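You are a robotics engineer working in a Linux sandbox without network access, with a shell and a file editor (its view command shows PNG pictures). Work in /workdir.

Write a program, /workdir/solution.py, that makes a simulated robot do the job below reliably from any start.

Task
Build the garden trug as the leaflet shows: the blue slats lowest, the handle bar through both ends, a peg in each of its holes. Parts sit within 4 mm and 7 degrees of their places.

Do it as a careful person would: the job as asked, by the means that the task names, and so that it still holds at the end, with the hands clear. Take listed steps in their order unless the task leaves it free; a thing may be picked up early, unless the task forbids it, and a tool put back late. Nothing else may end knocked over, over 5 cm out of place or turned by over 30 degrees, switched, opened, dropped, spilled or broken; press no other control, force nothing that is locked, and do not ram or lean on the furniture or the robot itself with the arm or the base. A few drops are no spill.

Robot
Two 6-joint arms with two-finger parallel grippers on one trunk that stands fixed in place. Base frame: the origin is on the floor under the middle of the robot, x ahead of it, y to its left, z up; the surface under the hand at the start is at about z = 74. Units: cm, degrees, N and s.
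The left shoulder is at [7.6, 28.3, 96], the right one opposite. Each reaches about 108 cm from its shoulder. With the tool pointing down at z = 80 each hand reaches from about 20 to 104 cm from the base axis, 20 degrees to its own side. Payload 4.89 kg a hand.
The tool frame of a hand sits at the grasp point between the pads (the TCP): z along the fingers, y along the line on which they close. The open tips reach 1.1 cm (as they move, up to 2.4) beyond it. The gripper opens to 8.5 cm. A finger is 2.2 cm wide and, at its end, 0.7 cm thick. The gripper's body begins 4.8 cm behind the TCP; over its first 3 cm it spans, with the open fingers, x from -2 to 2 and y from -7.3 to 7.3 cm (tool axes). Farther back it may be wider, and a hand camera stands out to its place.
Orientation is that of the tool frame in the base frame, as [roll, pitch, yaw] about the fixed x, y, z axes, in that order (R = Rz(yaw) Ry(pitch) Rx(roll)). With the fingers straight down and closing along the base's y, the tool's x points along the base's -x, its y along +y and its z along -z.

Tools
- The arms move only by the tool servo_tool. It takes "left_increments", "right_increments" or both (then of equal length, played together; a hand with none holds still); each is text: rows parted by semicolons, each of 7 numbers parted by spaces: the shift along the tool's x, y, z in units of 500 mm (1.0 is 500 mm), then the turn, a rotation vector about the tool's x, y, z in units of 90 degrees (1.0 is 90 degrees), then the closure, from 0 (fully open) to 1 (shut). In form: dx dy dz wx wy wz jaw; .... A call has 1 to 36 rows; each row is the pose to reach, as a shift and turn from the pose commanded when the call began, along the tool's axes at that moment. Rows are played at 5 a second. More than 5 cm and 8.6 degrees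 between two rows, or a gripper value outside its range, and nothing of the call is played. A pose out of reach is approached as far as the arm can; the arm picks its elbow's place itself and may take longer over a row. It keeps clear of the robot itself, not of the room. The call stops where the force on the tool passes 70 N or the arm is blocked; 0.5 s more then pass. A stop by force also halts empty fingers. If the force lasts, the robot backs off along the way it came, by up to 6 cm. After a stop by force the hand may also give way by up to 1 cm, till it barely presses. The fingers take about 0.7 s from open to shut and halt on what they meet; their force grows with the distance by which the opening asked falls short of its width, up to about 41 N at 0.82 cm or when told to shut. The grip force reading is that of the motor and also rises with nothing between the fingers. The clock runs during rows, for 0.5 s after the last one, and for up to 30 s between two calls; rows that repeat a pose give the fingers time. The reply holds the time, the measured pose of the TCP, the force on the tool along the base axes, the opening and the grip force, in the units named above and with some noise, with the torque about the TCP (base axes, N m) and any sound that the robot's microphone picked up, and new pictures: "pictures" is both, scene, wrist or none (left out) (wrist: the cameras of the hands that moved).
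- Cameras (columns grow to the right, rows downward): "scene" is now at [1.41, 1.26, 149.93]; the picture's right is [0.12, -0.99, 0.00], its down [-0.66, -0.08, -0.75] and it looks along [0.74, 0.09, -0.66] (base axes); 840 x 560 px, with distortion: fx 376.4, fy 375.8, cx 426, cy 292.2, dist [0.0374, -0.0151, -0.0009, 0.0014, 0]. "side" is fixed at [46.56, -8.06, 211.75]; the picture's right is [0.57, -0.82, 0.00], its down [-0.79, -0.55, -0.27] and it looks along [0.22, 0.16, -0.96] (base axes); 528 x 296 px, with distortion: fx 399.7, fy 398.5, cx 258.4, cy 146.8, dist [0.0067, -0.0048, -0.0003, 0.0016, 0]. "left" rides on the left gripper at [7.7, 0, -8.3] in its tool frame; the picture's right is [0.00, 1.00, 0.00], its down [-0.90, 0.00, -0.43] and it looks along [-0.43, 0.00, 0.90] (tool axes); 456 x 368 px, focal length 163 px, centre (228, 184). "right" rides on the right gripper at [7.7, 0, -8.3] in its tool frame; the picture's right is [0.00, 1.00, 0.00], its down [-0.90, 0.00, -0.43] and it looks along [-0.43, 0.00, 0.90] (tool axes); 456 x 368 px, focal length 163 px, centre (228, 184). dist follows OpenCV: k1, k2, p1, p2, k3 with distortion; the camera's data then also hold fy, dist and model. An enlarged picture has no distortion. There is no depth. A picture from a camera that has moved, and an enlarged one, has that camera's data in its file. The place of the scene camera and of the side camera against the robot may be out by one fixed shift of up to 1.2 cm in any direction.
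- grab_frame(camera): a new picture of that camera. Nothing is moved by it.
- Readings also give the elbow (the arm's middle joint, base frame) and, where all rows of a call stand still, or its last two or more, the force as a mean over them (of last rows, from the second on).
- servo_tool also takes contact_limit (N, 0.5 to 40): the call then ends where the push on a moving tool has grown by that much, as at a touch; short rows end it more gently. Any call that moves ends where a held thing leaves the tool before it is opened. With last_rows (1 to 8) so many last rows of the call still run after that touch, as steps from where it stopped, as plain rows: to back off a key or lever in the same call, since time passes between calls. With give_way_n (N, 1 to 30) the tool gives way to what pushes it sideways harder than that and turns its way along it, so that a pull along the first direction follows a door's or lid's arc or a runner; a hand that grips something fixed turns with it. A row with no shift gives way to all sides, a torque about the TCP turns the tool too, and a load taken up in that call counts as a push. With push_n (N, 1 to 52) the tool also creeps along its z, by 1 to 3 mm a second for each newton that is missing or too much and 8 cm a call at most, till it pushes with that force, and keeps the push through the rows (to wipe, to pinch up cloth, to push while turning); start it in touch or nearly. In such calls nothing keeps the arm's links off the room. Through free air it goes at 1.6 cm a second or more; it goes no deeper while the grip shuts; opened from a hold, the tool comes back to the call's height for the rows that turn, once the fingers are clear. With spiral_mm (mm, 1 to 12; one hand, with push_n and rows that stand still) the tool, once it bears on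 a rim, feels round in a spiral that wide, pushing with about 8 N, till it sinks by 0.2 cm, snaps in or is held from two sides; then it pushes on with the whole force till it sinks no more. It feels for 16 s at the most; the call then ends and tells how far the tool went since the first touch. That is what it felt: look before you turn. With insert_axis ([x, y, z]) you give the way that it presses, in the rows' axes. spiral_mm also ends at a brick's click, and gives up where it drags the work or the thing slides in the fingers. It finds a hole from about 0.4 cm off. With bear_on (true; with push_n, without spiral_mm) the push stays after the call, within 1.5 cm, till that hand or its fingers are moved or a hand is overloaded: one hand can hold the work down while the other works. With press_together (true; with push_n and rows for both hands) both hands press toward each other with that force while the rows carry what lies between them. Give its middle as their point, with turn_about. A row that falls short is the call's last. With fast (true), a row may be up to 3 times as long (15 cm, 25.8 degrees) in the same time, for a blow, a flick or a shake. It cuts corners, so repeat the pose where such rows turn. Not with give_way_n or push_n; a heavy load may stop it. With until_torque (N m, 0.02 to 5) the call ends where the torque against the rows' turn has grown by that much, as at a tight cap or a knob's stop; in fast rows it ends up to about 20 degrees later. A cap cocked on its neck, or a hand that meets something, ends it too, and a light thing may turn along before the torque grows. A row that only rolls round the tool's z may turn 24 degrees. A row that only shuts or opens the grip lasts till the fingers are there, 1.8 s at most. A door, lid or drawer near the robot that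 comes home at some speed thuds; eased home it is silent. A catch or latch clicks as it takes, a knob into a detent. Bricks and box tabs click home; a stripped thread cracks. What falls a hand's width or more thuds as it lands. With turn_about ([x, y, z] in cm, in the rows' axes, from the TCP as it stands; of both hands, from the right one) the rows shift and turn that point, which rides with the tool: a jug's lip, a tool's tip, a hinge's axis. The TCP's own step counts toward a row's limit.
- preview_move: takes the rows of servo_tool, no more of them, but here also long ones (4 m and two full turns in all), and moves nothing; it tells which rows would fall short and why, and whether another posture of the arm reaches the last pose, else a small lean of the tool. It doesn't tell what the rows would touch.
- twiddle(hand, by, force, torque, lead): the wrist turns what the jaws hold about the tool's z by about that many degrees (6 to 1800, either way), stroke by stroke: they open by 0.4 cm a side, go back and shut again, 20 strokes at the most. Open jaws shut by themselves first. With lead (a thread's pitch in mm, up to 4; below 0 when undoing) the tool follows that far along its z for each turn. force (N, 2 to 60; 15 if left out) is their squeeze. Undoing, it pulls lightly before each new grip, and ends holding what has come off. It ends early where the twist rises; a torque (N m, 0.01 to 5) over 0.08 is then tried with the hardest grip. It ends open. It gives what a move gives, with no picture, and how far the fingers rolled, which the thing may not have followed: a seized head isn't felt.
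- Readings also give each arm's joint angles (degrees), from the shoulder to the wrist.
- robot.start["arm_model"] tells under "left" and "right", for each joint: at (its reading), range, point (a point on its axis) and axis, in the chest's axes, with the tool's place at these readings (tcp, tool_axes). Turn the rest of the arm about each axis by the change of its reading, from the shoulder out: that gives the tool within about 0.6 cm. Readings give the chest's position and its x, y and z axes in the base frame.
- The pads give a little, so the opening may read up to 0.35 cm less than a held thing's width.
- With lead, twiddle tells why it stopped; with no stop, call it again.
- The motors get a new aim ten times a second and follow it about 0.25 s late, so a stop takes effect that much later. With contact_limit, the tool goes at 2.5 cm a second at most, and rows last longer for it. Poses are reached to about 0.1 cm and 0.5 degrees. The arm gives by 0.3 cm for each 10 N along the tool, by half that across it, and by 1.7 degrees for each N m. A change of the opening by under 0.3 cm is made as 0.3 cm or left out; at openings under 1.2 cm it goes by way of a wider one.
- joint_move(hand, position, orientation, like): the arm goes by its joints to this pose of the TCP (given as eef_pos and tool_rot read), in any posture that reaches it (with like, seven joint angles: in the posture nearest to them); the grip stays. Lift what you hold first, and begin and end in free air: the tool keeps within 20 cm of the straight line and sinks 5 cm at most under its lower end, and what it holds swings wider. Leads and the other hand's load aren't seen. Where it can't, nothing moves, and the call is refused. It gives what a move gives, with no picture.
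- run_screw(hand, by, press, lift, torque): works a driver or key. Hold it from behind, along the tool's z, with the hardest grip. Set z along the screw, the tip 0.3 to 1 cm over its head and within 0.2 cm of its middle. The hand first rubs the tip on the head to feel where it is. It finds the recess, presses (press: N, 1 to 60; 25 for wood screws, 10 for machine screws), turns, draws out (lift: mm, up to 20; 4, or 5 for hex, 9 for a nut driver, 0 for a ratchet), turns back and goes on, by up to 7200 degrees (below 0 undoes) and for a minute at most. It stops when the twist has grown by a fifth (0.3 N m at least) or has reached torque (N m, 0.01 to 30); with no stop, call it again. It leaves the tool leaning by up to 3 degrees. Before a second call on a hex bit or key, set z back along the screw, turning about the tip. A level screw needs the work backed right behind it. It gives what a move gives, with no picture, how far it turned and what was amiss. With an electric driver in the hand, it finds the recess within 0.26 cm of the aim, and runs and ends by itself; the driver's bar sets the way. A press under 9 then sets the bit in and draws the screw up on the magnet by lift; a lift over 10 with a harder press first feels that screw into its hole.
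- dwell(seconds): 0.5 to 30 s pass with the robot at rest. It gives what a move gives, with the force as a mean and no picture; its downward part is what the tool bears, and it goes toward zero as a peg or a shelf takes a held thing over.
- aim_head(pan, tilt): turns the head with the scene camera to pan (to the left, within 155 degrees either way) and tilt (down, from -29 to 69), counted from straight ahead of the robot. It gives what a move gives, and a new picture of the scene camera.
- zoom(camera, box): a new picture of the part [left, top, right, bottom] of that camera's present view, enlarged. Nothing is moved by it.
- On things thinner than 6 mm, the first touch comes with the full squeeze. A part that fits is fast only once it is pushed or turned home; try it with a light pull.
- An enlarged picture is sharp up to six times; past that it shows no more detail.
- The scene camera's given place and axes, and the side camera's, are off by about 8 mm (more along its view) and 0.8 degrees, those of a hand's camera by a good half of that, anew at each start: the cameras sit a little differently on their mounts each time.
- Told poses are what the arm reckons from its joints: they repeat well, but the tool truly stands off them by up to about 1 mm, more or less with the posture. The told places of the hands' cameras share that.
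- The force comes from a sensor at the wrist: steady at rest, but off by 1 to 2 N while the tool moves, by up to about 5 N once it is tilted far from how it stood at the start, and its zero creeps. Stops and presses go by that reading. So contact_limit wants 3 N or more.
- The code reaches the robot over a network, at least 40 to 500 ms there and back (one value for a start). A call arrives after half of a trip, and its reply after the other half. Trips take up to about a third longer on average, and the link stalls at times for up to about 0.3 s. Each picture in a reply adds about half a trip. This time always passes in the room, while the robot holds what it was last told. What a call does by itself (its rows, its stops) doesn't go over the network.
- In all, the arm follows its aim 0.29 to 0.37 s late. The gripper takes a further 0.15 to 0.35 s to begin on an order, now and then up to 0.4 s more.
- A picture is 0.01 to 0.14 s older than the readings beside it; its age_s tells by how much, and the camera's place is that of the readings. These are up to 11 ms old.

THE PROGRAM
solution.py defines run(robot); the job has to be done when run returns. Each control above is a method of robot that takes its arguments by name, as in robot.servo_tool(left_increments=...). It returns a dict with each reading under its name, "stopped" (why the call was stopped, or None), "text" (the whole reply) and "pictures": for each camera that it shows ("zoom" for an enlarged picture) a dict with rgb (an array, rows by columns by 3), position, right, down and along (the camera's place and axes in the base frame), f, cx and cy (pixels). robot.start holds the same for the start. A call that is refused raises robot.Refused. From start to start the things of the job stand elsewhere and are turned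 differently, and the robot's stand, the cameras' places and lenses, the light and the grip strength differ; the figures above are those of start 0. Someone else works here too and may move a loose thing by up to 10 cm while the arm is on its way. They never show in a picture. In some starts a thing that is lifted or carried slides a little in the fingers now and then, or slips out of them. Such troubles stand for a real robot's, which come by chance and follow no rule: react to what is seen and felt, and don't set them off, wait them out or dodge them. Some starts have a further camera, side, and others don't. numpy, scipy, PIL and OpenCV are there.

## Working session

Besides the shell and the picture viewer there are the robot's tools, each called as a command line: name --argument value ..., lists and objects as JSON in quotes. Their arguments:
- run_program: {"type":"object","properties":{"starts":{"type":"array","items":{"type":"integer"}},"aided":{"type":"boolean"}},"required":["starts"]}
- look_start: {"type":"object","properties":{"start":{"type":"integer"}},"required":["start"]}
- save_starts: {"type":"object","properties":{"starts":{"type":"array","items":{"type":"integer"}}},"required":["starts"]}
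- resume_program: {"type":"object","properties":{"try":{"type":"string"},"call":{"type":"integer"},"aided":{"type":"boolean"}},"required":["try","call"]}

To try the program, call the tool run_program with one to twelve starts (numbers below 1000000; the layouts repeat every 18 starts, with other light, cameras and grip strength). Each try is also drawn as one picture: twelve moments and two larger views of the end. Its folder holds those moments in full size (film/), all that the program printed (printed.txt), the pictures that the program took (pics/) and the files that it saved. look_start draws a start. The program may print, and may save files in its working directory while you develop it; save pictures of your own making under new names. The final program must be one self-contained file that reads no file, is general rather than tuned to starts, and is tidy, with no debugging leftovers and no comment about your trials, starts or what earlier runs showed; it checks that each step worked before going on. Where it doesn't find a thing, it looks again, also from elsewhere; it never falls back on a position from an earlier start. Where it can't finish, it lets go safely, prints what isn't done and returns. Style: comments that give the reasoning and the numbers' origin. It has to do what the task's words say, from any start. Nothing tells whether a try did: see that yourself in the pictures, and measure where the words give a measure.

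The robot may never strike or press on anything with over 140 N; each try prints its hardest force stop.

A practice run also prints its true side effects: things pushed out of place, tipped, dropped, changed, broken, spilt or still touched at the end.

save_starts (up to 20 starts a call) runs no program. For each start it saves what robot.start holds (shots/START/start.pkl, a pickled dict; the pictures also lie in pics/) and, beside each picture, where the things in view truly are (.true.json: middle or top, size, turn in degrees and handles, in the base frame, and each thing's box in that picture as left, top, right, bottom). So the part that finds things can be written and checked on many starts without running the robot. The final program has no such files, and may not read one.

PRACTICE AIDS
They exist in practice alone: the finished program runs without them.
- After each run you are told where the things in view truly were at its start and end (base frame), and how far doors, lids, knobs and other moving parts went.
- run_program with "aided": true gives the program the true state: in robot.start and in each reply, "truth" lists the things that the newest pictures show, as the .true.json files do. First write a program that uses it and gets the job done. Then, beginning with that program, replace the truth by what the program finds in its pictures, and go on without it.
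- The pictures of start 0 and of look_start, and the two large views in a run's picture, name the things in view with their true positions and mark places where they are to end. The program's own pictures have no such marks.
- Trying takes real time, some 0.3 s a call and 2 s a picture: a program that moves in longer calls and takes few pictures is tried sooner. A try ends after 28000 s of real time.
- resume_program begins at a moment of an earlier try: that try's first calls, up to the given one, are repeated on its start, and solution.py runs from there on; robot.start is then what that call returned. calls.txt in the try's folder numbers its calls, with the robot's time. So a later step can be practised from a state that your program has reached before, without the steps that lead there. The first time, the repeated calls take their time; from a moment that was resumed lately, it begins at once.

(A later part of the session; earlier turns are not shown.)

```bash
cd /workdir && cat src/c_vision.py
```

```text
# --------------------------------------------------------------------------------------------
# Seeing
# --------------------------------------------------------------------------------------------

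# The stretch of table that the arms can work on: x from, x to, y from, y to.
AREA = (42.0, 125.0, -50.0, 72.0)
# How far a pose may be off, as shifts and turns: for a thing that stands square on the table,
# and for one that may lie any way.
RESTING = (2.0, 2.0, 0.04, 0.05, 0.05, 10.0)
FREE = (1.0, 1.0, 1.0, 10.0, 10.0, 10.0)


class Camera:
    """What is learnt about a camera: how it sits on its mount, and how it renders the table."""

    def __init__(self, name):
        self.name, self.error, self.tint = name, np.eye(4), None


class Shot:
    """A camera at one place, with the parts of the robot that may stand in its way."""

    def __init__(self, camera, told, stances, own=()):
        self.camera, self.told = camera, told
        self.solids = [*own, *(solid for stance in stances for solid in stance.hand)]
        # The caps of the joints stand out of the links' model by up to 1.5 cm.
        self.links = [(a, b, radius + 1.5) for stance in stances for a, b, radius in stance.links]
        self.error = np.eye(4)

    @property
    def pose(self):
        return self.told @ self.camera.error @ self.error

    def hides(self, points, things=()):
        eye, hidden = self.pose[:3, 3], np.zeros(len(points), bool)
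        for thing in (*self.solids, *things):
            hidden |= thing.hides(points, eye)
        for a, b, radius in self.links:
            beads = np.linspace(a, b, int(norm(b - a) / 3) + 2)
            hidden |= line_distance(beads[:, None], points, eye).min(0) < radius
        return hidden


class View:
    """One picture, free of distortion."""

    def __init__(self, shot, picture):
        self.shot, self.picture = shot, picture
        # The told centre counts from a pixel's corner, array indices from its middle.
        self.f, self.centre = picture["f"], np.array([picture["cx"], picture["cy"]]) - 0.5
        self.size = np.array(picture["rgb"].shape[1::-1])
        self.masks = None

    def rgb(self):
        return self.picture["rgb"].astype(np.float32)

    def project(self, points):
        local = put(inv(self.shot.pose), points)
        depth = local[..., 2]
        return self.centre + self.f * local[..., :2] / np.maximum(depth, 0.5)[..., None], depth

    def contains(self, pixels, depth, border=5):
        return (depth > 2) & ((pixels > border) & (pixels < self.size - 1 - border)).all(-1)

    def shows(self, points, things=()):
        return self.contains(*self.project(points)) & ~self.shot.hides(points, things)

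    def on_plane(self, pixels, height):
        """Where the rays through the pixels meet a level plane (nan if they do not)."""
        T = self.shot.pose
        rays = np.c_[(pixels - self.centre) / self.f, np.ones(len(pixels))] @ T[:3, :3].T
        return T[:3, 3] + rays * ((height - T[2, 3]) / np.where(rays[:, 2] < -0.05, rays[:, 2],
                                                                np.nan))[:, None]

    def chroma(self):
        """Log ratios of red and of blue to green, which shading leaves alone, and the green."""
        red, green, blue = np.moveaxis(cv2.GaussianBlur(self.rgb, (0, 0), 0.8) + 3, 2, 0)
        return np.log(red / green), np.log(blue / green), green

    def learn_tint(self, table):
        """Take the commonest colour of the work area as the table's."""
        pixels = np.mgrid[0:self.size[0]:4, 0:self.size[1]:4].reshape(2, -1).T
        points = self.on_plane(pixels, table)
        keep = in_area(points, 10)
        pixels = pixels[keep][~self.shot.hides(points[keep])]
        values = np.stack(self.chroma(), -1)[pixels[:, 1], pixels[:, 0]]
        # The green paint is less red than anything else that covers much of the picture.
        values = values[(values[:, 0] < np.percentile(values[:, 0], 65)) & (values[:, 2] > 40)]
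        tint = np.median(values, axis=0)
        for _ in range(3):
            tint = np.median(values[norm(values[:, :2] - tint[:2]) < 0.1], axis=0)
        self.shot.camera.tint = tint

    def mask(self, colour):
        """Which pixels have that colour. Colours count from the table's: that takes out the
        camera's cast. The limits lie midway between the clusters that the materials form."""
        if self.masks is None:
            red, blue, light = self.chroma()
            tint = self.shot.camera.tint
            red, blue = red - tint[0], blue - tint[1]
            table = np.hypot(red, blue) < 0.07
            light = light / (np.median(light[table]) if table.mean() > 0.1 else tint[2])
            masks = {"table": table & (light > 0.4), "red": red >= 0.6,
                     "wood": (red > 0.14) & (red < 0.6) & (red - blue > 0.12) & (light > 0.2),
                     "blue": (blue - red > 0.16) & (blue > 0.13) & (light > 0.25),
                     "white": (abs(red - blue) < 0.13) & (red + blue > 0.13) & (light > 1.05),
                     "glare": (red > 0.08) & (red < 0.6) & (light > 1.2)}
            masks["parts"] = masks["wood"] | masks["blue"] | masks["red"]
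            self.masks = {name: m.astype(np.float32) for name, m in masks.items()}
            # The leaflet's drawings and whatever stands before it leave gaps in its white.
            for patch in cv2.findContours(masks["white"].astype(np.uint8), cv2.RETR_EXTERNAL,
                                          cv2.CHAIN_APPROX_SIMPLE)[0]:
                cv2.fillConvexPoly(self.masks["white"], cv2.convexHull(patch), 1.0)
        return self.masks[colour]

    def table_top(self, height):
        """The table as a slab: the hull of the largest patch of its colour."""
        paint = cv2.morphologyEx(self.mask("table"), cv2.MORPH_OPEN, np.ones((3, 3)))
        paint = cv2.morphologyEx(paint, cv2.MORPH_CLOSE, np.ones((7, 7))).astype(np.uint8)
        patch = max(cv2.findContours(paint, cv2.RETR_EXTERNAL, cv2.CHAIN_APPROX_SIMPLE)[0],
                    key=cv2.contourArea)
        corners = self.on_plane(cv2.approxPolyDP(cv2.convexHull(patch), 4, True)[:, 0], height)
        corners[:, 2] = 0
        return Thing("table", Shape([np.vstack([corners, corners - 3 * UP])], step=10),
                     shift(z=height))

    def cover(self, things, robot=False):
        """Which pixels the things, and if asked the robot, take up."""
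        image = np.zeros(self.size[::-1], np.uint8)
        blobs = [put(thing.pose, piece) for thing in (*things, *(self.shot.solids if robot else ()))
                 for piece in thing.shape.pieces]
        ball = unit(box((-1, 0, 1), (-1, 0, 1), (-1, 0, 1)))
        for a, b, radius in self.shot.links if robot else ():
            beads = np.linspace(a, b, 5)
            blobs += [np.vstack([p + radius * ball, q + radius * ball])
                      for p, q in zip(beads, beads[1:])]
        for blob in blobs:
            depth = self.project(blob)[1] - 1
            if (ahead := depth > 0).any():
                # What reaches behind the camera is cut off 1 cm before it.
                share = (depth[ahead, None] / (depth[ahead, None] - depth[~ahead]))[..., None]
                cuts = blob[ahead, None] * (1 - share) + blob[~ahead] * share
                pixels = self.project(np.vstack([blob[ahead], *cuts]))[0]
                cv2.fillConvexPoly(image, cv2.convexHull(pixels.astype(np.int32)), 1)
        return cv2.dilate(image, np.ones((3, 3))) > 0

    def evidence(self, colour, known, table):
        """1 where the colour shows unexplained, -1 where it does not, and 0 where that tells
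        nothing: something known may be in the way, or wall and floor are the background."""
        # The leaflet stands behind everything else.
        image = np.where(self.cover([t for t in known if t.shape is not LEAFLET]), 0.0, -1.0)
        same = self.cover([thing for thing in known if colour in (thing.shape.colour, "parts")])
        image[(self.mask(colour) > 0) & ~same] = 1.0
        if colour == "wood":
            # In full light, bare wood pales till it is as white as the leaflet.
            image[(self.mask("glare") > 0) & ~self.cover(known)] = 1.0
        image[self.cover((), robot=True) & ((image < 0) | (colour == "blue"))] = 0.0
        if colour != "white":
            image[(image > 0) & ~self.cover([table])] = 0.0
        return soft(image)

    def read(self, image, points):
        """The values of a softened image at the points; 0 outside the picture."""
        pixels = np.clip(self.project(points)[0] + 1.5, 0, self.size + 1).astype(int)
        return image[pixels[..., 1], pixels[..., 0]]


def soft(image):
    """The image blurred by a pixel, within a border of zeros."""
    return np.pad(cv2.GaussianBlur(image.astype(np.float32), (0, 0), 1.0), 1)


def in_area(points, margin=0.0):
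    return ((points[..., 0] > AREA[0] + margin) & (points[..., 0] < AREA[1] - margin)
            & (points[..., 1] > AREA[2] + margin) & (points[..., 1] < AREA[3] - margin))


class Search:
    """Finds a shape by its colour: inside its outline the colour shows, just outside it not."""

    def __init__(self, shape, views, known, table, above=-10.0):
        self.shape, self.views, self.known, self.table = shape, views, known, table
        self.evidence = [view.evidence(shape.colour, known, table) for view in views]
        # What is less than `above` over the table is left out: a rack may hide it.
        self.lowest = table.pose[2, 3] + above

    def scores(self, poses):
        """From -1 to 1 for each of the poses, which have to be near one another."""
        total, weight = np.zeros(len(poses)), 1e-9
        centre = poses[len(poses) // 2]
        for view, evidence in zip(self.views, self.evidence):
            *flanks, weights = self.shape.flanks(put(inv(centre), view.shot.pose[:3, 3]))
            weights = weights * (put(centre, flanks[0])[:, 2] > self.lowest)
            if not weights.any():
                continue
            weights /= weights.sum()
            inner, outer = (view.read(evidence, flank @ poses[:, :3, :3].swapaxes(1, 2)
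                                      + poses[:, None, :3, 3]) for flank in flanks)
            total += np.minimum(inner, (inner - outer) / 2) @ weights
            weight += max(view.contains(*view.project(put(centre, flanks[0]))) @ weights, 0.25)
        return total / weight

    def lack(self, T):
        """The share of the shape's outline at which nothing hides it, and yet what lies behind it
        shows: the table, or a known thing of another colour."""
        missing, shown, whole = 0.0, 0.0, 1e-9
        for view in self.views:
            inner, _, weights = self.shape.flanks(put(inv(T), view.shot.pose[:3, 3]))
            points, colour = put(T, inner), view.mask(self.shape.colour)
            behind = np.maximum(view.mask("table"), view.mask("parts") * view.cover(self.known))
            whole += weights.sum()
            # A point counts only if it would also show with the poses 2.5 mm off.
            for nudge in 0.25 * np.vstack([np.eye(3), -np.eye(3)]):
                weights = weights * view.shows(points + nudge, self.known)
            missing += weights @ (view.read(soft(behind > colour), points) > 0.7)
            shown += weights.sum()
        return missing / max(shown, whole / 10)

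    def clouds(self, spot, half=24.0, pitch=0.4):
        """The clouds of points round the spot that could belong to the shape, the largest
        first: its colour shows there from at least two places, and is missing from hardly any."""
        grid = np.mgrid[-half:half:pitch, -half:half:pitch, pitch / 2:WALL_TOP + 4:pitch]
        points = grid.reshape(3, -1).T + (*spot[:2], self.table.pose[2, 3])
        votes, leaflets = np.zeros(len(points)), [t for t in self.known if t.shape is LEAFLET]
        for view, evidence in zip(self.views, self.evidence):
            # The leaflet's drawings have the colours of the parts.
            seen = view.read(np.minimum(evidence, 1 - soft(view.cover(leaflets))), points)
            votes += (seen > 0.3) - 3.0 * (seen < -0.3)
        solid = votes >= 2
        for thing in self.known:
            solid[solid] = thing.distance(points[solid]) > (1.5 if thing in leaflets else 0)
        labels = label(solid.reshape(grid.shape[1:]), np.ones((3, 3, 3)))[0].ravel()
        sizes = np.bincount(labels[solid], votes[solid], 1)
        clouds = [points[labels == k] for k in np.argsort(-sizes)[:3] if sizes[k] > 30]
        # Where a part lies across a thing of its own colour, only its two ends stand out.
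        return clouds + [np.vstack(pair) for pair in itertools.combinations(clouds, 2)
                         if norm(np.ptp(np.vstack(pair), axis=0)) < 2.3 * self.shape.radius]

    def poses_in(self, cloud):
        """(score, pose) for the shape laid along a cloud of points, the best first."""
        middle = cloud.mean(0)
        axis = np.linalg.eigh(np.cov(cloud.T))[1][:, 2]
        if self.shape is PEG:
            level = [(np.cos(angle), np.sin(angle), 0) for angle in np.arange(8) * np.pi / 4]
            starts = [shift(*middle) @ swing(UP, np.array(head)) @ shift(z=-0.8)
                      for head in (axis, -axis, UP, (1e-3, 0, -1), *level)]
            spread = (0.4, 0.4, 0.5, 12, 12, 0)
        else:
            # If a stretch of it is hidden, either end of the cloud may be an end of the part.
            low, high = np.percentile((cloud - middle) @ axis, (1, 99))
            slides = {round(low + self.shape.half[0]), round(high - self.shape.half[0])}
            along = shift(*middle) @ spanned(axis, np.cross(UP, axis) + 1e-6)
            starts = [along @ shift(slide) @ turn("x", roll)
                      for slide in slides for roll in range(0, 180, 30)]
            spread = (1.2, 0.5, 0.5, 10, 3, 3)
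        return sorted((self.climb(start, spread, start) for start in starts),
                      key=lambda entry: -entry[0])

    def climb(self, start, spread, handle=None, rounds=6, count=160):
        """The best (score, pose) near start, by shrinking clouds of trials. The spread counts
        about the handle: if none is given, about the shape's middle along the base axes."""
        if handle is None:
            handle = shift(*put(start, self.shape.middle))
        random, spread = np.random.default_rng(0), np.array(spread, float)

        def poses(sixes):
            moves = np.tile(np.eye(4), (len(sixes), 1, 1))
            moves[:, :3, :3] = Rotation.from_rotvec(sixes[:, 3:], degrees=True).as_matrix()
            moves[:, :3, 3] = sixes[:, :3]
            return handle @ moves @ inv(handle) @ start

        best = np.zeros(6)
        for _ in range(rounds):
            trials = best + random.normal(size=(count, 6)) * spread
            trials[count // 2] = best
            elite = trials[np.argsort(-self.scores(poses(trials)))[:max(6, count // 40)]]
            options = np.array([elite.mean(0), elite[0]])
            best = options[np.argmax(self.scores(poses(options)) + (0.02, 0))]
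            spread = 0.35 * spread + 0.55 * elite.std(0)
        return self.scores(poses(best[None]))[0], poses(best[None])[0]

    def sweep(self, height, headings, area=AREA, keep=4):
        """The best few (score, pose) for the shape upright, with its origin at that height over
        the table, anywhere in the area."""
        pitch = self.shape.grain
        grid = np.mgrid[area[0]:area[1]:pitch, area[2]:area[3]:pitch].reshape(2, -1).T
        grid = np.c_[grid, np.zeros(len(grid))]
        grid = grid[self.table.distance(grid + self.table.middle * UP) < -1]
        # The middle of the shape's first piece has to show its colour somewhere.
        rest, key = raised(self.table.pose, height), self.shape.pieces[0].mean(0)
        key[2] = max(key[2], self.lowest + 0.8 - rest[2, 3])
        grid[:, 2] = put(rest, key)[2]
        seen = np.array([view.read(evidence, grid)
                         for view, evidence in zip(self.views, self.evidence)])
        seeds = grid[(seen.max(0) > 0.3) & (seen.mean(0) > -0.2)]
        for leaflet in (thing for thing in self.known if thing.shape is LEAFLET):
            seeds = seeds[~leaflet.hides(seeds, self.views[0].shot.pose[:3, 3])]
        cells, found = np.floor(seeds[:, 0] / 25) * 100 + np.floor(seeds[:, 1] / 20), []
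        for cell, yaw in itertools.product(np.unique(cells), headings):
            turned = turn("z", yaw) @ rest
            poses = np.tile(turned, (np.sum(cells == cell), 1, 1))
            poses[:, :2, 3] += (seeds[cells == cell] - put(turned, key))[:, :2]
            scores = self.scores(poses)
            found.append((scores.max(), poses[scores.argmax()]))
        found.sort(key=lambda entry: -entry[0])
        picks = []
        for _, T in found:
            if len(picks) < keep and all(differ(self.shape, T, P) > 3 * pitch for P in picks):
                picks.append(T)
        turning = np.degrees(0.6 * pitch / self.shape.radius)
        climbed = [self.climb(T, (pitch, pitch, 0, 0, 0, turning), None, 4, 80) for T in picks]
        return sorted(climbed, key=lambda entry: -entry[0])


def nearest_twin(shape, T, target):
    """Of the poses that look the same as T, the one that is turned least from the target."""
    if shape is PEG:
        across = put(inv(T), T[:3, 3] + target[:3, 0])
        return T @ turn("z", np.degrees(np.arctan2(across[1], across[0])))
    return max((T @ twin for twin in shape.turns), key=lambda P: np.sum(P[:3, :3] * target[:3, :3]))


def differ(shape, A, B):
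    """How far any corner of the shape lies apart between two poses."""
    return norm(put(nearest_twin(shape, A, B), shape.corners) - put(B, shape.corners)).max()


def find_edges(view, thing, others, reach):
    """Look across each visible edge of the thing, within reach (cm), for a step in colour.

    Returns how many edge points show and, for those with a step: the point in the thing's
    frame, the step's pixel, the edge's normal in the picture and the scatter to expect.
    """
    shape, eye = thing.shape, put(inv(thing.pose), view.shot.pose[:3, 3])
    # Inner edges lie close together and look alike: they are only of use in the fine stages.
    index = shape.edges_seen(eye, inner=reach < 0.25)
    outward = shape.face_a[index] + shape.face_b[index]
    shown = view.shows(put(thing.pose, shape.points[index] + 0.03 * outward), others)
    index, outward = index[shown], outward[shown]
    points = shape.points[index]
    pixels, depth = view.project(put(thing.pose, points))
    along = view.project(put(thing.pose, points + 0.01 * shape.along[index]))[0] - pixels
    # An edge seen end on has no direction in the picture.
    keep = norm(along) > 0.003 * view.f / depth
    index, outward, points, pixels, depth, along = (
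        a[keep] for a in (index, outward, points, pixels, depth, unit(along)))
    if len(index) < 3:
        return 0, None
    normal = np.c_[-along[:, 1], along[:, 0]]
    pointing = dot(view.project(put(thing.pose, points + 0.01 * outward))[0] - pixels, normal)
    normal[pointing < 0] *= -1
    scale = view.f / depth
    radius = np.clip(reach * scale, 1.6, 40)[:, None]
    offsets = np.arange(-2 * int(radius.max()) - 8, 2 * int(radius.max()) + 9) / 2

    def profile(image, sideways=0):
        spots = (pixels + sideways * along)[:, None] + normal[:, None] * offsets[:, None]
        return cv2.remap(image, spots.astype(np.float32), None, cv2.INTER_LINEAR,
                         borderMode=cv2.BORDER_REPLICATE)

    colours = np.mean([profile(view.rgb, sideways) for sideways in (-2, -1, 0, 1, 2)], axis=0)
    slope = 2 * norm(gaussian_filter1d(colours, 1.6, axis=1, order=1))
    peak = (slope >= np.roll(slope, 1, 1)) & (slope > np.roll(slope, -1, 1)) & (slope > 4)
    # On an outline, favour the step at which the thing's own colour ends.
    own = profile(view.mask(shape.colour))
    ending = np.roll(own, 4, 1) - np.roll(own, -4, 1)
    sight = eye - points
    outline = dot(sight, shape.face_a[index]) * dot(sight, shape.face_b[index]) < 0
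    merit = (np.sqrt(slope) * peak * (abs(offsets) <= radius) * np.exp(-(offsets / radius) ** 2)
             * np.where(outline[:, None], 2.5 ** ending, 1))
    rows = np.flatnonzero(merit.max(1) > 0)
    best = merit.argmax(1)[rows]
    a, b, c = (slope[rows, best + k] for k in (-1, 0, 1))
    found = offsets[best] + 0.25 * (a - c) / np.minimum(a - 2 * b + c, -1e-6)
    # Half a pixel of noise, and 0.25 mm by which the sawn edges stray from the model.
    return len(index), (points[rows], pixels[rows] + normal[rows] * found[:, None], normal[rows],
                        np.hypot(0.5, 0.025 * scale[rows]))


class Unknown:
    """A pose that a fit may change: an attribute of its owner, with a doubt about each of its
    six freedoms. These are taken about the handle, a frame that rides with the pose."""

    def __init__(self, owner, attribute, doubt, handle=None, expected=None):
        self.owner, self.attribute, self.doubt = owner, attribute, np.array(doubt, float)
        self.handle = np.eye(4) if handle is None else inv(self.value) @ handle
        self.expected = (self.value if expected is None else expected) @ self.handle

    @property
    def value(self):
        return getattr(self.owner, self.attribute)

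    def offset(self):
        return between(self.expected, self.value @ self.handle)

    def change(self, six):
        moved = self.value @ self.handle @ twist(six) @ inv(self.handle)
        setattr(self.owner, self.attribute, rigid(moved))


def loose(thing, doubt=RESTING, handle=None):
    """The thing's pose as an unknown; without a handle, about its middle along the base axes."""
    return Unknown(thing, "pose", doubt, shift(*thing.middle) if handle is None else handle)


def fit(views, things, unknowns, others, reaches=(0.5, 0.3, 0.18, 0.1)):
    """Change the unknowns (poses of things, errors of cameras and shots) until the things'
    edges lie on those in the views: robust Gauss-Newton steps, with a shrinking search.

    Returns for each thing the share of its visible edge points that found their edge.
    """
    slots = {id(u.owner): (u, slice(6 * k, 6 * k + 6)) for k, u in enumerate(unknowns)}
    prior = np.concatenate([u.doubt for u in unknowns]) ** -2
    for reach in reaches:
        shown, matches = {thing: 0 for thing in things}, []
        for view, thing in itertools.product(views, things):
            rest = [other for other in dict.fromkeys((*things, *others)) if other is not thing]
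            count, match = find_edges(view, thing, rest, reach)
            shown[thing] += count
            if match:
                matches.append((view, thing, *match))
        for _ in range(3):
            curvature = np.diag(prior)
            gradient = prior * np.concatenate([u.offset() for u in unknowns])
            hits = {thing: 0 for thing in things}
            for view, thing, points, pixels, normal, scatter in matches:
                world, T = put(thing.pose, points), view.shot.pose
                seen, depth = view.project(world)
                error = dot(seen - pixels, normal) / scatter
                hits[thing] += np.sum(abs(error) < 2)
                # How the error grows as a point moves, in base axes.
                pull = (np.c_[view.f * normal, -dot(seen - view.centre, normal)] @ T[:3, :3].T
                        / (depth * scatter)[:, None])
                jacobian = np.zeros((len(error), len(prior)))
                for owner, frame, sign in ((thing, thing.pose, 1), (view.shot, T, -1),
                                           (view.shot.camera, T @ inv(view.shot.error), -1)):
                    if id(owner) in slots:
                        unknown, slot = slots[id(owner)]
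                        H = frame @ unknown.handle
                        local = pull @ H[:3, :3]
                        jacobian[:, slot] = sign * np.c_[
                            local, np.radians(np.cross(put(inv(H), world), local))]
                # Neighbours on an edge err together: about six count as one measurement.
                weight = 1 / (1 + (error / max(1.0, 10 * reach)) ** 2) / 6
                curvature += jacobian.T @ (jacobian * weight[:, None])
                gradient += jacobian.T @ (weight * error)
            step = -np.linalg.solve(curvature, gradient)
            for unknown, slot in slots.values():
                unknown.change(step[slot])
    return {thing: hits[thing] / max(shown[thing], 10) for thing in things}
```

```bash
cd /workdir && cat src/e_room.py src/d_arms.py; cat dev/debug.py dev/hooks.py
```

```text
# --------------------------------------------------------------------------------------------
# Keeping clear
# --------------------------------------------------------------------------------------------

# With less spare reach than this the elbow is so straight that the arm no longer follows well.
LEAST_SPARE = 0.6
# The hand's model, which is a little too large, is planned to pass things at this distance.
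LEAST_GAP = 0.15
# A fallen part could hardly be fetched from in or behind the trug, or from the leaflet's foot.
# These traps reach so far to either side of the thing, and begin so far before it.
TRAPS = {FRAME: (12, 6), LEAFLET: (27, 7)}


class Room:
    """The things on the table, and the poses and ways by which the arms keep clear of them."""

    def __init__(self, rig):
        self.rig, self.table, self.things = rig, None, []
        # Poses of the tool that were not reached, or at which a grip has failed.
        self.snags = []

    @property
    def level(self):
        return self.table.pose[2, 3]

    def besides(self, *things):
        return [thing for thing in self.things if thing not in things]

    def above_table(self, points):
        """Which of the points have the table under them, 1 cm or more from its edge."""
        return self.table.distance(points * (1, 1, 0) + self.table.middle * UP) < -1

    def gap(self, arm, stance, others, most=2.0, without=()):
        """The least clearance of a stance, up to most. The links' model is rough and they have
        to keep 1 cm more; the other arm, in each of its stances, has to keep 2.5 cm more."""
        solids = stance.hand + stance.load
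        corners = np.vstack([solid.corners for solid in solids])
        if self.table:
            # The table's height is known better than any other measure. A wall may stand at
            # its left edge; on the right, the arms stay within 20 cm of their base at y = -42.
            edges = self.table.corners[:, 1]
            reach = np.vstack([stance.balls, np.c_[corners, np.zeros(len(corners))]])
            height = corners[:, 2].min() - self.level
            most = min(most, height + 0.5, 4 * height + LEAST_GAP,
                       (stance.balls[:, 2] - stance.balls[:, 3]).min(initial=999) - self.level - 1,
                       max(edges.max() - 2, 62) - (reach[:, 1] + reach[:, 3]).max(),
                       (reach[:, 1] - reach[:, 3]).min() - min(edges.min(), -62))
        for thing in self.things:
            if thing not in (arm.load, *without) and most > -1:
                most = stance.links_gap(thing, most + 1) - 1
                for solid in solids:
                    most = solid.gap(thing, most)
        for other in others:
            if most > 0:
                most = stance.gap(other, most + 2.5) - 2.5
        return most

    def strain(self, arm, poses, opening, others=(), without=(), slack=0.0):
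        """How awkward the poses are for the empty hand: 0 with room all round, inf if barred."""
        spare = min(arm.linkage.spare(T) for T in poses)
        if spare < LEAST_SPARE - slack:
            return np.inf
        gap = 1.0
        for T in poses:
            gap = self.gap(arm, Stance(arm.linkage, T, opening), others, gap, without)
            if gap < LEAST_GAP - slack:
                return np.inf
        failures = sum(norm(poses[0][:3, 3] - snag[:3, 3]) < 1.5 for snag in self.snags)
        return 0.5 * max(0.0, 4 - spare) + 5 * (1 - gap) ** 2 + 6 * failures

    def route(self, arm, goal, margin=1.5):
        """The cheapest clear path to the goal over a net of stops, or None.

        Stops and legs are tested only when the cheapest path so far uses them.
        """
        start, others = arm.aim, [self.rig.other(arm).bare()]
        ends = [(T[:3, 3], self.gap(arm, arm.stance(T), others, margin)) for T in (start, goal)]

        def clear(T):
            # Near its ends the path may be as tight as they are.
            need = min([margin] + [gap - 0.15 + 0.15 * max(0.0, norm(T[:3, 3] - place) - 4)
                                   for place, gap in ends])
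            return (arm.linkage.spare(T) > 0.3
                    and self.gap(arm, arm.stance(T), others, margin) >= need - 1e-6)

        stops = np.array([start, goal, *self.stops(arm, start, goal)])
        costs, passed, places = self.leg_costs(arm, stops), {0, 1}, stops[:, :3, 3]
        for _ in range(500 if ends[1][1] > 0 else 0):
            before = dijkstra(costs, indices=0, return_predecessors=True)[1]
            if before[1] < 0:
                break
            path = [1]
            while path[0]:
                path.insert(0, before[path[0]])
            for item in (*path, *zip(path, path[1:])):
                if item in passed:
                    continue
                leg = isinstance(item, tuple)
                poses = arm.linkage.glide(*stops[list(item)], 1.5, 5) if leg else [stops[item]]
                # Testing every third pose first finds a snag sooner.
                poses = poses[2::3] + poses[::3] + poses[1::3]
                snag = next(itertools.filterfalse(clear, poses), None)
                if snag is not None:
                    costs[item if leg else (slice(None), item)] = 0
                    # Other legs that pass there are likely to be barred too: they are tried later.
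                    costs[line_distance(snag[:3, 3], places[:, None], places) < 2.5] *= 1.15
                    break
                passed.add(item)
            else:
                return list(stops[path[1:]])
        return None

    def stops(self, arm, start, goal):
        """Poses to pass through: over, between and beside the ends, and nearer to the arm's
        base, because the higher the hand, the shorter its reach."""
        glide = arm.linkage.glide(start, goal, 5, 5)
        halfway, low = glide[len(glide) // 2], min(start[2, 3], goal[2, 3])
        heights = np.unique(np.round([start[2, 3], goal[2, 3], goal[2, 3] + 5.3,
                                      *(low + np.arange(4, 33, 7))], 1))
        for T, attitudes in ((start, (start, halfway)), (halfway, (start, halfway, goal)),
                             (goal, (halfway, goal))):
            home = unit((arm.linkage.base - T[:3, 3])[:2])
            asides = [back * home for back in (0, 4, 11, 22)]
            if arm.load:
                # A long load lies along the tool's x, and is often best moved that way.
                along = unit(T[:2, 0])
                asides += [way * step for way in (1, -1)
                           for step in (10 * along, 25 * along, along[::-1] * (10, -10))]
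            for aside, z, attitude in itertools.product(asides, heights, attitudes):
                stop = pose(attitude[:3, :3], (*(T[:2, 3] + aside), z))
                if arm.linkage.spare(stop) > 0.5:
                    yield stop

    def leg_costs(self, arm, stops):
        """What each leg between two stops costs (0: not to be used).

        An empty hand keeps above the frame's height, where nothing that someone moves can get
        in its way. A load is carried low and over the table, so that it has not far to fall,
        and as little as can be over the traps.
        """
        places = stops[:, :3, 3]
        cosines = (np.einsum("aij,bij->ab", stops[:, :3, :3], stops[:, :3, :3]) - 1) / 2
        lengths = norm(places[:, None] - places) + 6 * np.arccos(np.clip(cosines, -1, 1))
        weights = np.ones_like(lengths)
        if arm.load:
            places = (stops @ arm.grip)[:, :3, 3]
        for share in (0.1, 0.3, 0.5, 0.7, 0.9) if self.table else ():
            points = (places[:, None] * (1 - share) + places * share).reshape(-1, 3)
            height = points[:, 2] - self.level
            if arm.load:
                extra = height / 10 + 8 * ~self.above_table(points)
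                for thing in (thing for thing in self.things if thing.shape in TRAPS):
                    (x, y, _), (side, front) = put(inv(thing.pose), points).T, TRAPS[thing.shape]
                    extra += 5 * ((abs(x) < side) & (y * np.sign(thing.pose[0, 1]) > -front))
            else:
                extra = 2.0 * (height < WALL_TOP + 4)
            weights += extra.reshape(lengths.shape) / 5
        return lengths * weights + 5

    def go(self, arm, goal, margin=1.5):
        """Take the hand to the goal; an idle arm that is in the way is sent aside."""
        other = self.rig.other(arm)
        path = self.route(arm, goal, margin)
        if path is None and not other.load and apart(other.pose, other.rest)[0] > 1:
            self.travel(other, self.route(other, other.rest))
            path = self.route(arm, goal, margin)
        self.travel(arm, path or self.route(arm, goal, 0.5))

    def travel(self, arm, path):
        if path is None:
            raise Trouble(f"the {arm.name} arm has no clear way")
        # A loaded hand goes at 11 cm/s, an empty one at 20.
        stopped = self.rig.move(arm, path, pace=2.2 if arm.load else 4.0)
        if stopped or apart(arm.pose, path[-1])[0] > 1:
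            raise Trouble(f"the {arm.name} arm did not get through: {stopped}")

    def park(self):
        """Both hands to the side, where they hide nothing from the head's camera."""
        for arm in self.rig.arms:
            if apart(arm.pose, arm.rest)[0] > 1:
                self.go(arm, arm.rest)

    def outlook(self, arm, points, hiders, merit, others=(), margin=2.0):
        """Take the hand to where its camera sees the points past the hiders, if it can.

        merit(direction, distance, T) rates a line of sight; the share of the points that show
        counts too. others are the stances that the other arm is going to take.
        """
        others = [*others, self.rig.other(arm).bare()]
        target = (points.min(0) + points.max(0)) / 2
        lines = []
        for distance, lean, spin in itertools.product((22, 29, 36, 45), (0, 18, 35, 50),
                                                      range(-150, 151, 30)):
            for azimuth in range(0, 360, 40) if lean else (0,):
                R = turn("z", azimuth) @ turn("y", lean) @ turn("z", spin - azimuth) @ DOWN
                # The fingers fill the lower part of the picture. What lies 6 cm off the tool's
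                # axis, on the camera's side, shows above them.
                T = shift(*target) @ R @ shift(-6, 0, -MOUNT[2, 3] - distance)
                lines.append((merit(R[:3, 2], distance, T) - abs(spin) / 900, T))
        rated = []
        for worth, T in sorted(lines, key=lambda line: -line[0]):
            if len(rated) > 60 or len(rated) > 5 and worth < max(rated, key=lambda r: r[0])[0]:
                break
            if arm.linkage.spare(T) < 2:
                continue
            stance = arm.stance(T)
            if (min(solid.corners[:, 2].min() for solid in stance.hand) > self.level + WALL_TOP + 1
                    and self.gap(arm, stance, others, margin) >= margin - 1e-6):
                shown = self.rig.blank(arm, T, others[:1]).shows(points, hiders)
                rated.append((worth - 3 * (1 - shown.mean()), T))
        for _, T in sorted(rated, key=lambda line: -line[0])[:3]:
            if path := self.route(arm, T, margin):
                self.travel(arm, path)
                return True
        return False


# --------------------------------------------------------------------------------------------
# Moving and taking pictures
# --------------------------------------------------------------------------------------------

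class Dropped(Trouble):
    """The fingers have shut on nothing where they held a thing."""

    def __init__(self, arm, thing):
        super().__init__(f"the {thing.name} slipped out of the {arm.name} hand")
        self.arm, self.thing = arm, thing


class Arm:
    """One arm: its latest readings, the pose last commanded (its aim), and the thing in its
    hand (its load) with its pose there (the grip) and what that grip is good for (its use)."""

    def __init__(self, robot, name):
        # At rest the hand hides nothing of the table from the head's camera.
        self.name, self.rest = name, shift(45, 48 if name == "left" else -48, 108) @ DOWN
        self.linkage, self.camera = Linkage(robot.start, name), Camera(name)
        self.jaw, self.load, self.grip, self.width, self.use = 0.0, None, None, None, None
        self.note(robot.start)
        self.aim = self.pose

    def note(self, reply):
        axes = Rotation.from_euler("xyz", reply[self.name + "_tool_rot"], degrees=True)
        self.pose = pose(axes.as_matrix(), reply[self.name + "_eef_pos"])
        self.opening = reply[self.name + "_width"]
        self.force = np.array(reply[self.name + "_wrist_force"])
        if self.load:
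            self.load.pose = self.pose @ self.grip

    def hold(self, thing):
        """Count the thing as held, where it is now believed to be."""
        self.load, self.grip, self.width = thing, rigid(inv(self.pose) @ thing.pose), self.opening

    def check_load(self):
        """The fingers keep pressing, so their opening tells when the load has slipped."""
        if self.load and self.opening < EMPTY:
            load, self.load = self.load, None
            raise Dropped(self, load)
        if self.load and self.opening < self.width - 0.5:
            self.width, self.use = self.opening, "shift"
            raise Trouble(f"the {self.load.name} has turned in the {self.name} hand")

    def stance(self, T):
        return Stance(self.linkage, T, self.opening, self.load, self.grip)

    def bare(self, T=None):
        """The arm without its load, which counts among the things of the room."""
        return Stance(self.linkage, self.pose if T is None else T, self.opening)

    @property
    def pads(self):
        """The middle of the pads' last 2 cm, about which a held part can swing."""
        return self.pose @ shift(z=fingertip(self.opening) - 1)


class Rig:
    """The robot's controls, in poses and views."""

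    def __init__(self, robot):
        self.robot = robot
        self.arms = [Arm(robot, name) for name in HANDS]
        self.head, self.head_picture = Camera("scene"), robot.start["pictures"]["scene"]
        self.shots = {}

    def other(self, arm):
        return self.arms[arm is self.arms[0]]

    def note(self, reply):
        self.shots = {}
        for arm in self.arms:
            arm.note(reply)
        return reply

    def play(self, arm, poses, **options):
        """Send the poses as rows. Returns why the robot stopped, if it did."""
        for first in range(0, len(poses), 36):
            batch = poses[first:first + 36]
            rows = [np.r_[between(arm.aim, T) / (50, 50, 50, 90, 90, 90), arm.jaw] for T in batch]
            text = ";".join(" ".join(f"{value:.7f}" for value in row) for row in rows)
            try:
                reply = self.robot.servo_tool(**{arm.name + "_increments": text}, **options)
            except self.robot.Refused as refusal:
                raise Trouble(f"a move of the {arm.name} arm was refused: {refusal}")
            self.note(reply)
            # The arm takes up its aim in steps of 0.1 cm and 0.5 degrees. If it is farther off
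            # than that explains, it was stopped or fell short, and rows count from where it is.
            distance, angle = apart(batch[-1], arm.pose)
            arm.aim = rigid(batch[-1]) if distance < 0.13 and angle < 0.5 else arm.pose
            for each in self.arms:
                each.check_load()
            if reply["stopped"]:
                return reply["stopped"]
        return None

    def move(self, arm, path, pace=3.0, **options):
        """Go through the poses of the path at pace cm a row, easing out of and into each."""
        poses = []
        for A, B in zip([arm.aim, *path], path):
            fine = arm.linkage.glide(A, B, pace / 4, min(8.0, 3 * pace) / 4)
            picks = [k for k in range(1, len(fine) + 1)
                     if k % 4 == 0 or k in (1, len(fine) - 3, len(fine) - 1, len(fine))]
            poses += [fine[k - 1] for k in picks]
        return self.play(arm, poses + poses[-1:], **options)

    def set_opening(self, arm, opening):
        """The opening falls evenly with the closure; 0 gives the hardest grip."""
        arm.jaw = float(np.clip(1 - opening / FULL_OPENING, 0, 1))
        self.play(arm, [arm.aim] * 3)

    def aim_head(self, target):
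        x, y, z = target - self.head_picture["position"]
        reply = self.robot.aim_head(pan=float(np.degrees(np.arctan2(y, x))),
                                    tilt=float(np.degrees(np.arctan2(-z, np.hypot(x, y)))))
        self.head_picture = self.note(reply)["pictures"]["scene"]

    def blank(self, arm=None, T=None, stances=None):
        """The view that a hand's camera (None: the head's) would have, without taking it."""
        stances = stances or [each.bare() for each in self.arms if each is not arm]
        if arm is None:
            return View(Shot(self.head, told_pose(self.head_picture), stances), self.head_picture)
        T = arm.pose if T is None else T
        fingers = Thing("gripper", Gripper.at(arm.opening).shape, T)
        return View(Shot(arm.camera, T @ MOUNT, stances, [fingers]),
                    self.robot.start["pictures"][arm.name])

    def look(self, arm, points, margin=1.5):
        """A picture from a hand's camera (None: the head's), enlarged round the points."""
        whole = self.blank(arm)
        pixels, depth = whole.project(points)
        border = margin * whole.f / np.maximum(depth, 5)[:, None]
        low = np.clip((pixels - border).min(0), 0, whole.size)
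        high = np.clip((pixels + border).max(0), 0, whole.size)
        # Keep the picture's proportions; past six times there is no more detail.
        half = whole.size * np.clip(((high - low) / whole.size).max(), 1 / 6, 1) / 2
        middle = np.clip((low + high) / 2, half, whole.size - half)
        corners = [round(float(v)) for v in (*(middle - half), *(middle + half))]
        picture = self.robot.zoom(camera=whole.shot.camera.name, box=corners)["pictures"]["zoom"]
        if arm not in self.shots:
            # A picture's axes are told more finely than the tool's. A hand camera's place is
            # taken from the TCP, so that what it measures is in the terms that the arm moves in.
            told = told_pose(picture)
            if arm is not None:
                told = pose((told @ inv(MOUNT))[:3, :3], arm.pose[:3, 3]) @ MOUNT
            whole.shot.told = told
            self.shots[arm] = whole.shot
        return View(self.shots[arm], picture)


def told_pose(picture):
    axes = Rotation.from_matrix(np.c_[picture["right"], picture["down"], picture["along"]])
    return pose(axes.as_matrix(), picture["position"])


# ======================= development only =======================
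import time as _time, pickle as _pickle, traceback as _tb, os as _os
np.set_printoptions(precision=2, suppress=True, linewidth=200)
_D = dict(n=0, truth={}, calls=0, t=0.0, job=None, cpu=_time.process_time())
import builtins as _b
_LOG = open('log.txt', 'w')
def _log(*a):
    _b.print(f"[{_D['calls']:3d} {_D['t']:5.0f}s]", *a, flush=True, file=_LOG)
    if a[0] == '>>>' or _os.getcwd().startswith('/workdir/tmp'): _b.print(f"[{_D['calls']:3d}]", *a)
def _overlay(v, things, others, h=420):
    k = h / v.size[1]
    im = cv2.resize(np.ascontiguousarray(v.picture['rgb'][:, :, ::-1]).astype(np.uint8), None, fx=k, fy=k, interpolation=cv2.INTER_CUBIC if k > 1 else cv2.INTER_AREA)
    for t in things:
        i = t.shape.edges_seen(put(inv(t.pose), v.shot.pose[:3, 3])); X = put(t.pose, t.shape.points[i] + .02 * (t.shape.face_a[i] + t.shape.face_b[i]))
        if not len(X): continue
        X = X[v.shows(X, [o for o in (*things, *others) if o is not t])]
        for u in v.project(X)[0]: cv2.circle(im, tuple(np.round(((u + .5) * k - .5) * 8).astype(int)), 5, (255, 0, 255) if t.shape is FRAME else (255, 255, 0), -1, cv2.LINE_AA, 3)
    return im
def _save(tag, views, things, others):
    _D['n'] += 1
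    ims = [_overlay(v, things, others) for v in views]
    rows = [np.hstack(ims[r:r + 3]) for r in range(0, len(ims), 3)]; w = max(r.shape[1] for r in rows)
    name = f"o{_D['n']:03d}_{tag}.jpg"
    cv2.imwrite(name, np.vstack([np.pad(r, ((0, 0), (0, w - r.shape[1]), (0, 0))) for r in rows]), [cv2.IMWRITE_JPEG_QUALITY, 88]); return name
def _fmt(T): return f"{T[:3,3]} rpy{Rotation.from_matrix(T[:3,:3]).as_euler('xyz',degrees=True).round(1)}"
_fit0 = fit
def fit(views, things, unknowns, others, *a, **k):
    import sys
    before = [t.pose.copy() for t in things]
    r = _fit0(views, things, unknowns, others, *a, **k)
    who = sys._getframe(1).f_code.co_name
    moved = [differ(t.shape, b, t.pose) for t, b in zip(things, before)]
    quiet = who == 'confirm' and all(v.shot.camera.name == 'scene' for v in views) and moved[0] < 0.3 and r[things[0]] > 0.8
    if not quiet and who != 'best_fit':
        name = _save(who, views, things, others)
        _log(' fit', name, ' | '.join(f"{t.name} {r[t]:.2f} d{m:.2f} {_fmt(t.pose) if who!='measure' else ''}" for t, m in zip(things, moved)))
    return r
def _wrap(cls, name, before=None, after=None):
    f = getattr(cls, name)
    def g(self, *a, **k):
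        if before: before(self, *a, **k)
        t0 = _time.process_time(); r = f(self, *a, **k)
        if after: after(self, r, _time.process_time() - t0, *a, **k)
        return r
    setattr(cls, name, g)
class _Robot:
    def __init__(self, r):
        self.r, self.start, self.Refused = r, r.start, r.Refused; self.see(r.start)
        if 'scene' not in r.start.get('pictures', {}):
            self.start = {**r.start, 'pictures': {n: r.grab_frame(camera=n)['pictures'][n] for n in ('scene', 'left', 'right')}}
    def see(self, rep):
        _D['t'] = rep.get('time', _D['t']); _D['last'] = rep
        if rep.get('truth'): _D['truth'] = rep['truth']
    def __getattr__(self, n):
        f = getattr(self.r, n)
        def g(**k):
            _D['calls'] += 1; rep = f(**k); self.see(rep)
            if rep.get('stopped'): _log('  STOP', n, rep['stopped'], [(h, rep[h + '_wrist_force'], rep[h + '_width']) for h in HANDS])
            for line in rep.get('text', '').split('\n'):
                if any(w in line.lower() for w in ('sound', 'heard', 'thud', 'click', 'short', 'microphone')): _log('  TEXT', line)
            return rep
        return g
def _cal(s, r, dt):
    _log('calibrated', [(c.name, between(np.eye(4), c.error)) for c in (s.rig.head, *[a.camera for a in s.rig.arms])], 'level', round(s.room.level, 3))
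_wrap(Sight, 'calibrate', after=_cal)

class _P(_pickle.Pickler):
    def persistent_id(self, o):
        if isinstance(o, Shape):
            for n, v in globals().items():
                if v is o: return ('shape', n)
        if isinstance(o, type) and globals().get(o.__name__) is o: return ('shape', o.__name__)
        if isinstance(o, _Robot): return ('robot', {k: v for k, v in o.start.items()})
def _dump(tag, **extra):
    _D['dumps'] = _D.get('dumps', 0) + 1
    if _D['dumps'] > 24: return
    for v in extra.get('views', ()): v.masks = None; v.__dict__.pop('rgb', None)
    import sys, types
    m = sys.modules.setdefault(__name__, types.ModuleType(__name__))
    for n, v in list(globals().items()):
        if isinstance(v, type) and not hasattr(m, n): setattr(m, n, v)
    try:
        with open(f"d{_D['calls']:04d}_{tag}.pkl", 'wb') as f: _P(f).dump(dict(job=_D['job'], **extra))
    except Exception as e: _log('dump failed', repr(e))
def _plan(s, r, dt, part):
    _log('plan', part.name, part.middle, '->', s.place.pose[:3, 3], f'{r[0]:.2f}', *((r[1].name, r[2].use, _fmt(r[2].tool), 'direct' if r[4] else 'INDIRECT') if len(r) > 2 else ()), f'cpu {dt:.1f}')
_wrap(Planner, 'pick_up', after=_plan)
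_wrap(Planner, 'meeting', after=lambda s, r, dt, *g: _log('meeting', r and (_fmt(r[0]), _fmt(r[2].tool)), f'cpu {dt:.1f}'))
_wrap(Planner, 'resting_pose', after=lambda s, r, dt, g: _log('resting', r is not None and _fmt(r), f'cpu {dt:.1f}'))
_wrap(Room, 'outlook', after=lambda s, r, dt, arm, *a, **k: _log('outlook' if r else 'NO VIEW', arm.name, _fmt(arm.pose), f'cpu {dt:.1f}'))
def _meas(s, r, dt, arm, place):
    _log('  measured', (inv(place.pose) @ nearest_twin(place.shape, arm.load.pose, place.pose))[:3, 3], 'F', arm.force, 'w', arm.opening)
_wrap(Job, 'measure', after=_meas)
_wrap(Job, 'close_on', after=lambda s, r, dt, arm, *a: _log('took', arm.name, arm.opening, arm.force))
_wrap(Job, 'guide', after=lambda s, r, dt, arm, goal, *a, **k: _log('  guided', between(goal, arm.load.pose), arm.force))
_wrap(Job, 'note_seat', after=lambda s, r, dt, part, place: r and _log('SEATED', part.name, between(place.pose, part.pose)))
_wrap(Room, 'route', after=lambda s, r, dt, arm, goal, *a, **k: (dt > 3 or r is None or arm.load) and _log('  route', arm.name, None if r is None else [T[:3, 3].round().tolist() for T in r], f'cpu {dt:.1f}'))
def _bf(s, r, dt, thing, starts, views, *a, **k):
    import sys
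    who = sys._getframe(2).f_code.co_name
    if who == 'fitted': _log('   cand', round(r, 2), _fmt(thing.pose))
    elif dt > 1.0 or r < 0.8 or who == 'take_stock': _log('  best_fit', who, thing.name, round(r, 2), _fmt(thing.pose), _save(who, views, [thing], s.room.things), f'cpu {dt:.1f}')
_wrap(Sight, 'best_fit', after=_bf)
_wrap(Search, 'lack', after=lambda s, r, dt, T: r > 0.08 and _log('   lack', s.shape.colour, round(r, 3), T[:3, 3]))
def _rec(s, r, dt, part, views, spot, hints):
    _log('RECOGNISE', part.name, np.array(spot), part.pose is not None and _fmt(part.pose), _save('recognise', views, [part] if part.pose is not None else [], s.room.things), f'cpu {dt:.1f}')
_wrap(Sight, 'recognise', before=lambda s, part, views, spot, hints: _dump('rec', part=part, views=views, spot=spot, hints=hints), after=_rec)
_wrap(Job, '__init__', after=lambda s, *a: _D.update(job=s))
_wrap(Room, 'route', after=lambda s, r, dt, arm, goal, *a, **k: r is None and _dump('route', arm=arm, goal=goal))
_wrap(Planner, 'pick_up', after=lambda s, r, dt, part: r[0] > 17 and _dump('pick', part=part, place=s.place))
_wrap(Sight, 'lose', before=lambda s, part: _log('lose', part.name, _fmt(part.pose)))
def print(*a, **k):
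    import sys
    _log('>>>', *a)
    e = sys.exc_info()[1]
    if e is not None and not isinstance(e, Trouble): _log('>>>', _tb.format_exc()[-900:])
_run0 = run
def run(robot):
    try: _run0(_Robot(robot))
    except Exception: print(_tb.format_exc()[-700:])
    _log('cpu', round(_time.process_time() - _D['cpu']))
for _n in ('freeing', 'fetching'): _wrap(Planner, _n, after=lambda s, r, dt, part, *a: _log('PUSH', part.name, _fmt(part.pose), r and (r[0].name, _fmt(r[1]), r[2][:3, 3]), f'cpu {dt:.1f}'))
_wrap(Sight, 'scan', after=lambda s, r, dt: s.leaflet.pose is not None and _log('leaflet', _fmt(s.leaflet.pose), put(s.leaflet.pose, SHEET.middle)))
_wrap(Rig, 'play', after=lambda s, r, dt, arm, poses, **k: 'push_n' in k and _log('pressed', _fmt(arm.pose), arm.force, repr(_D['last']['text'][:700])))
```

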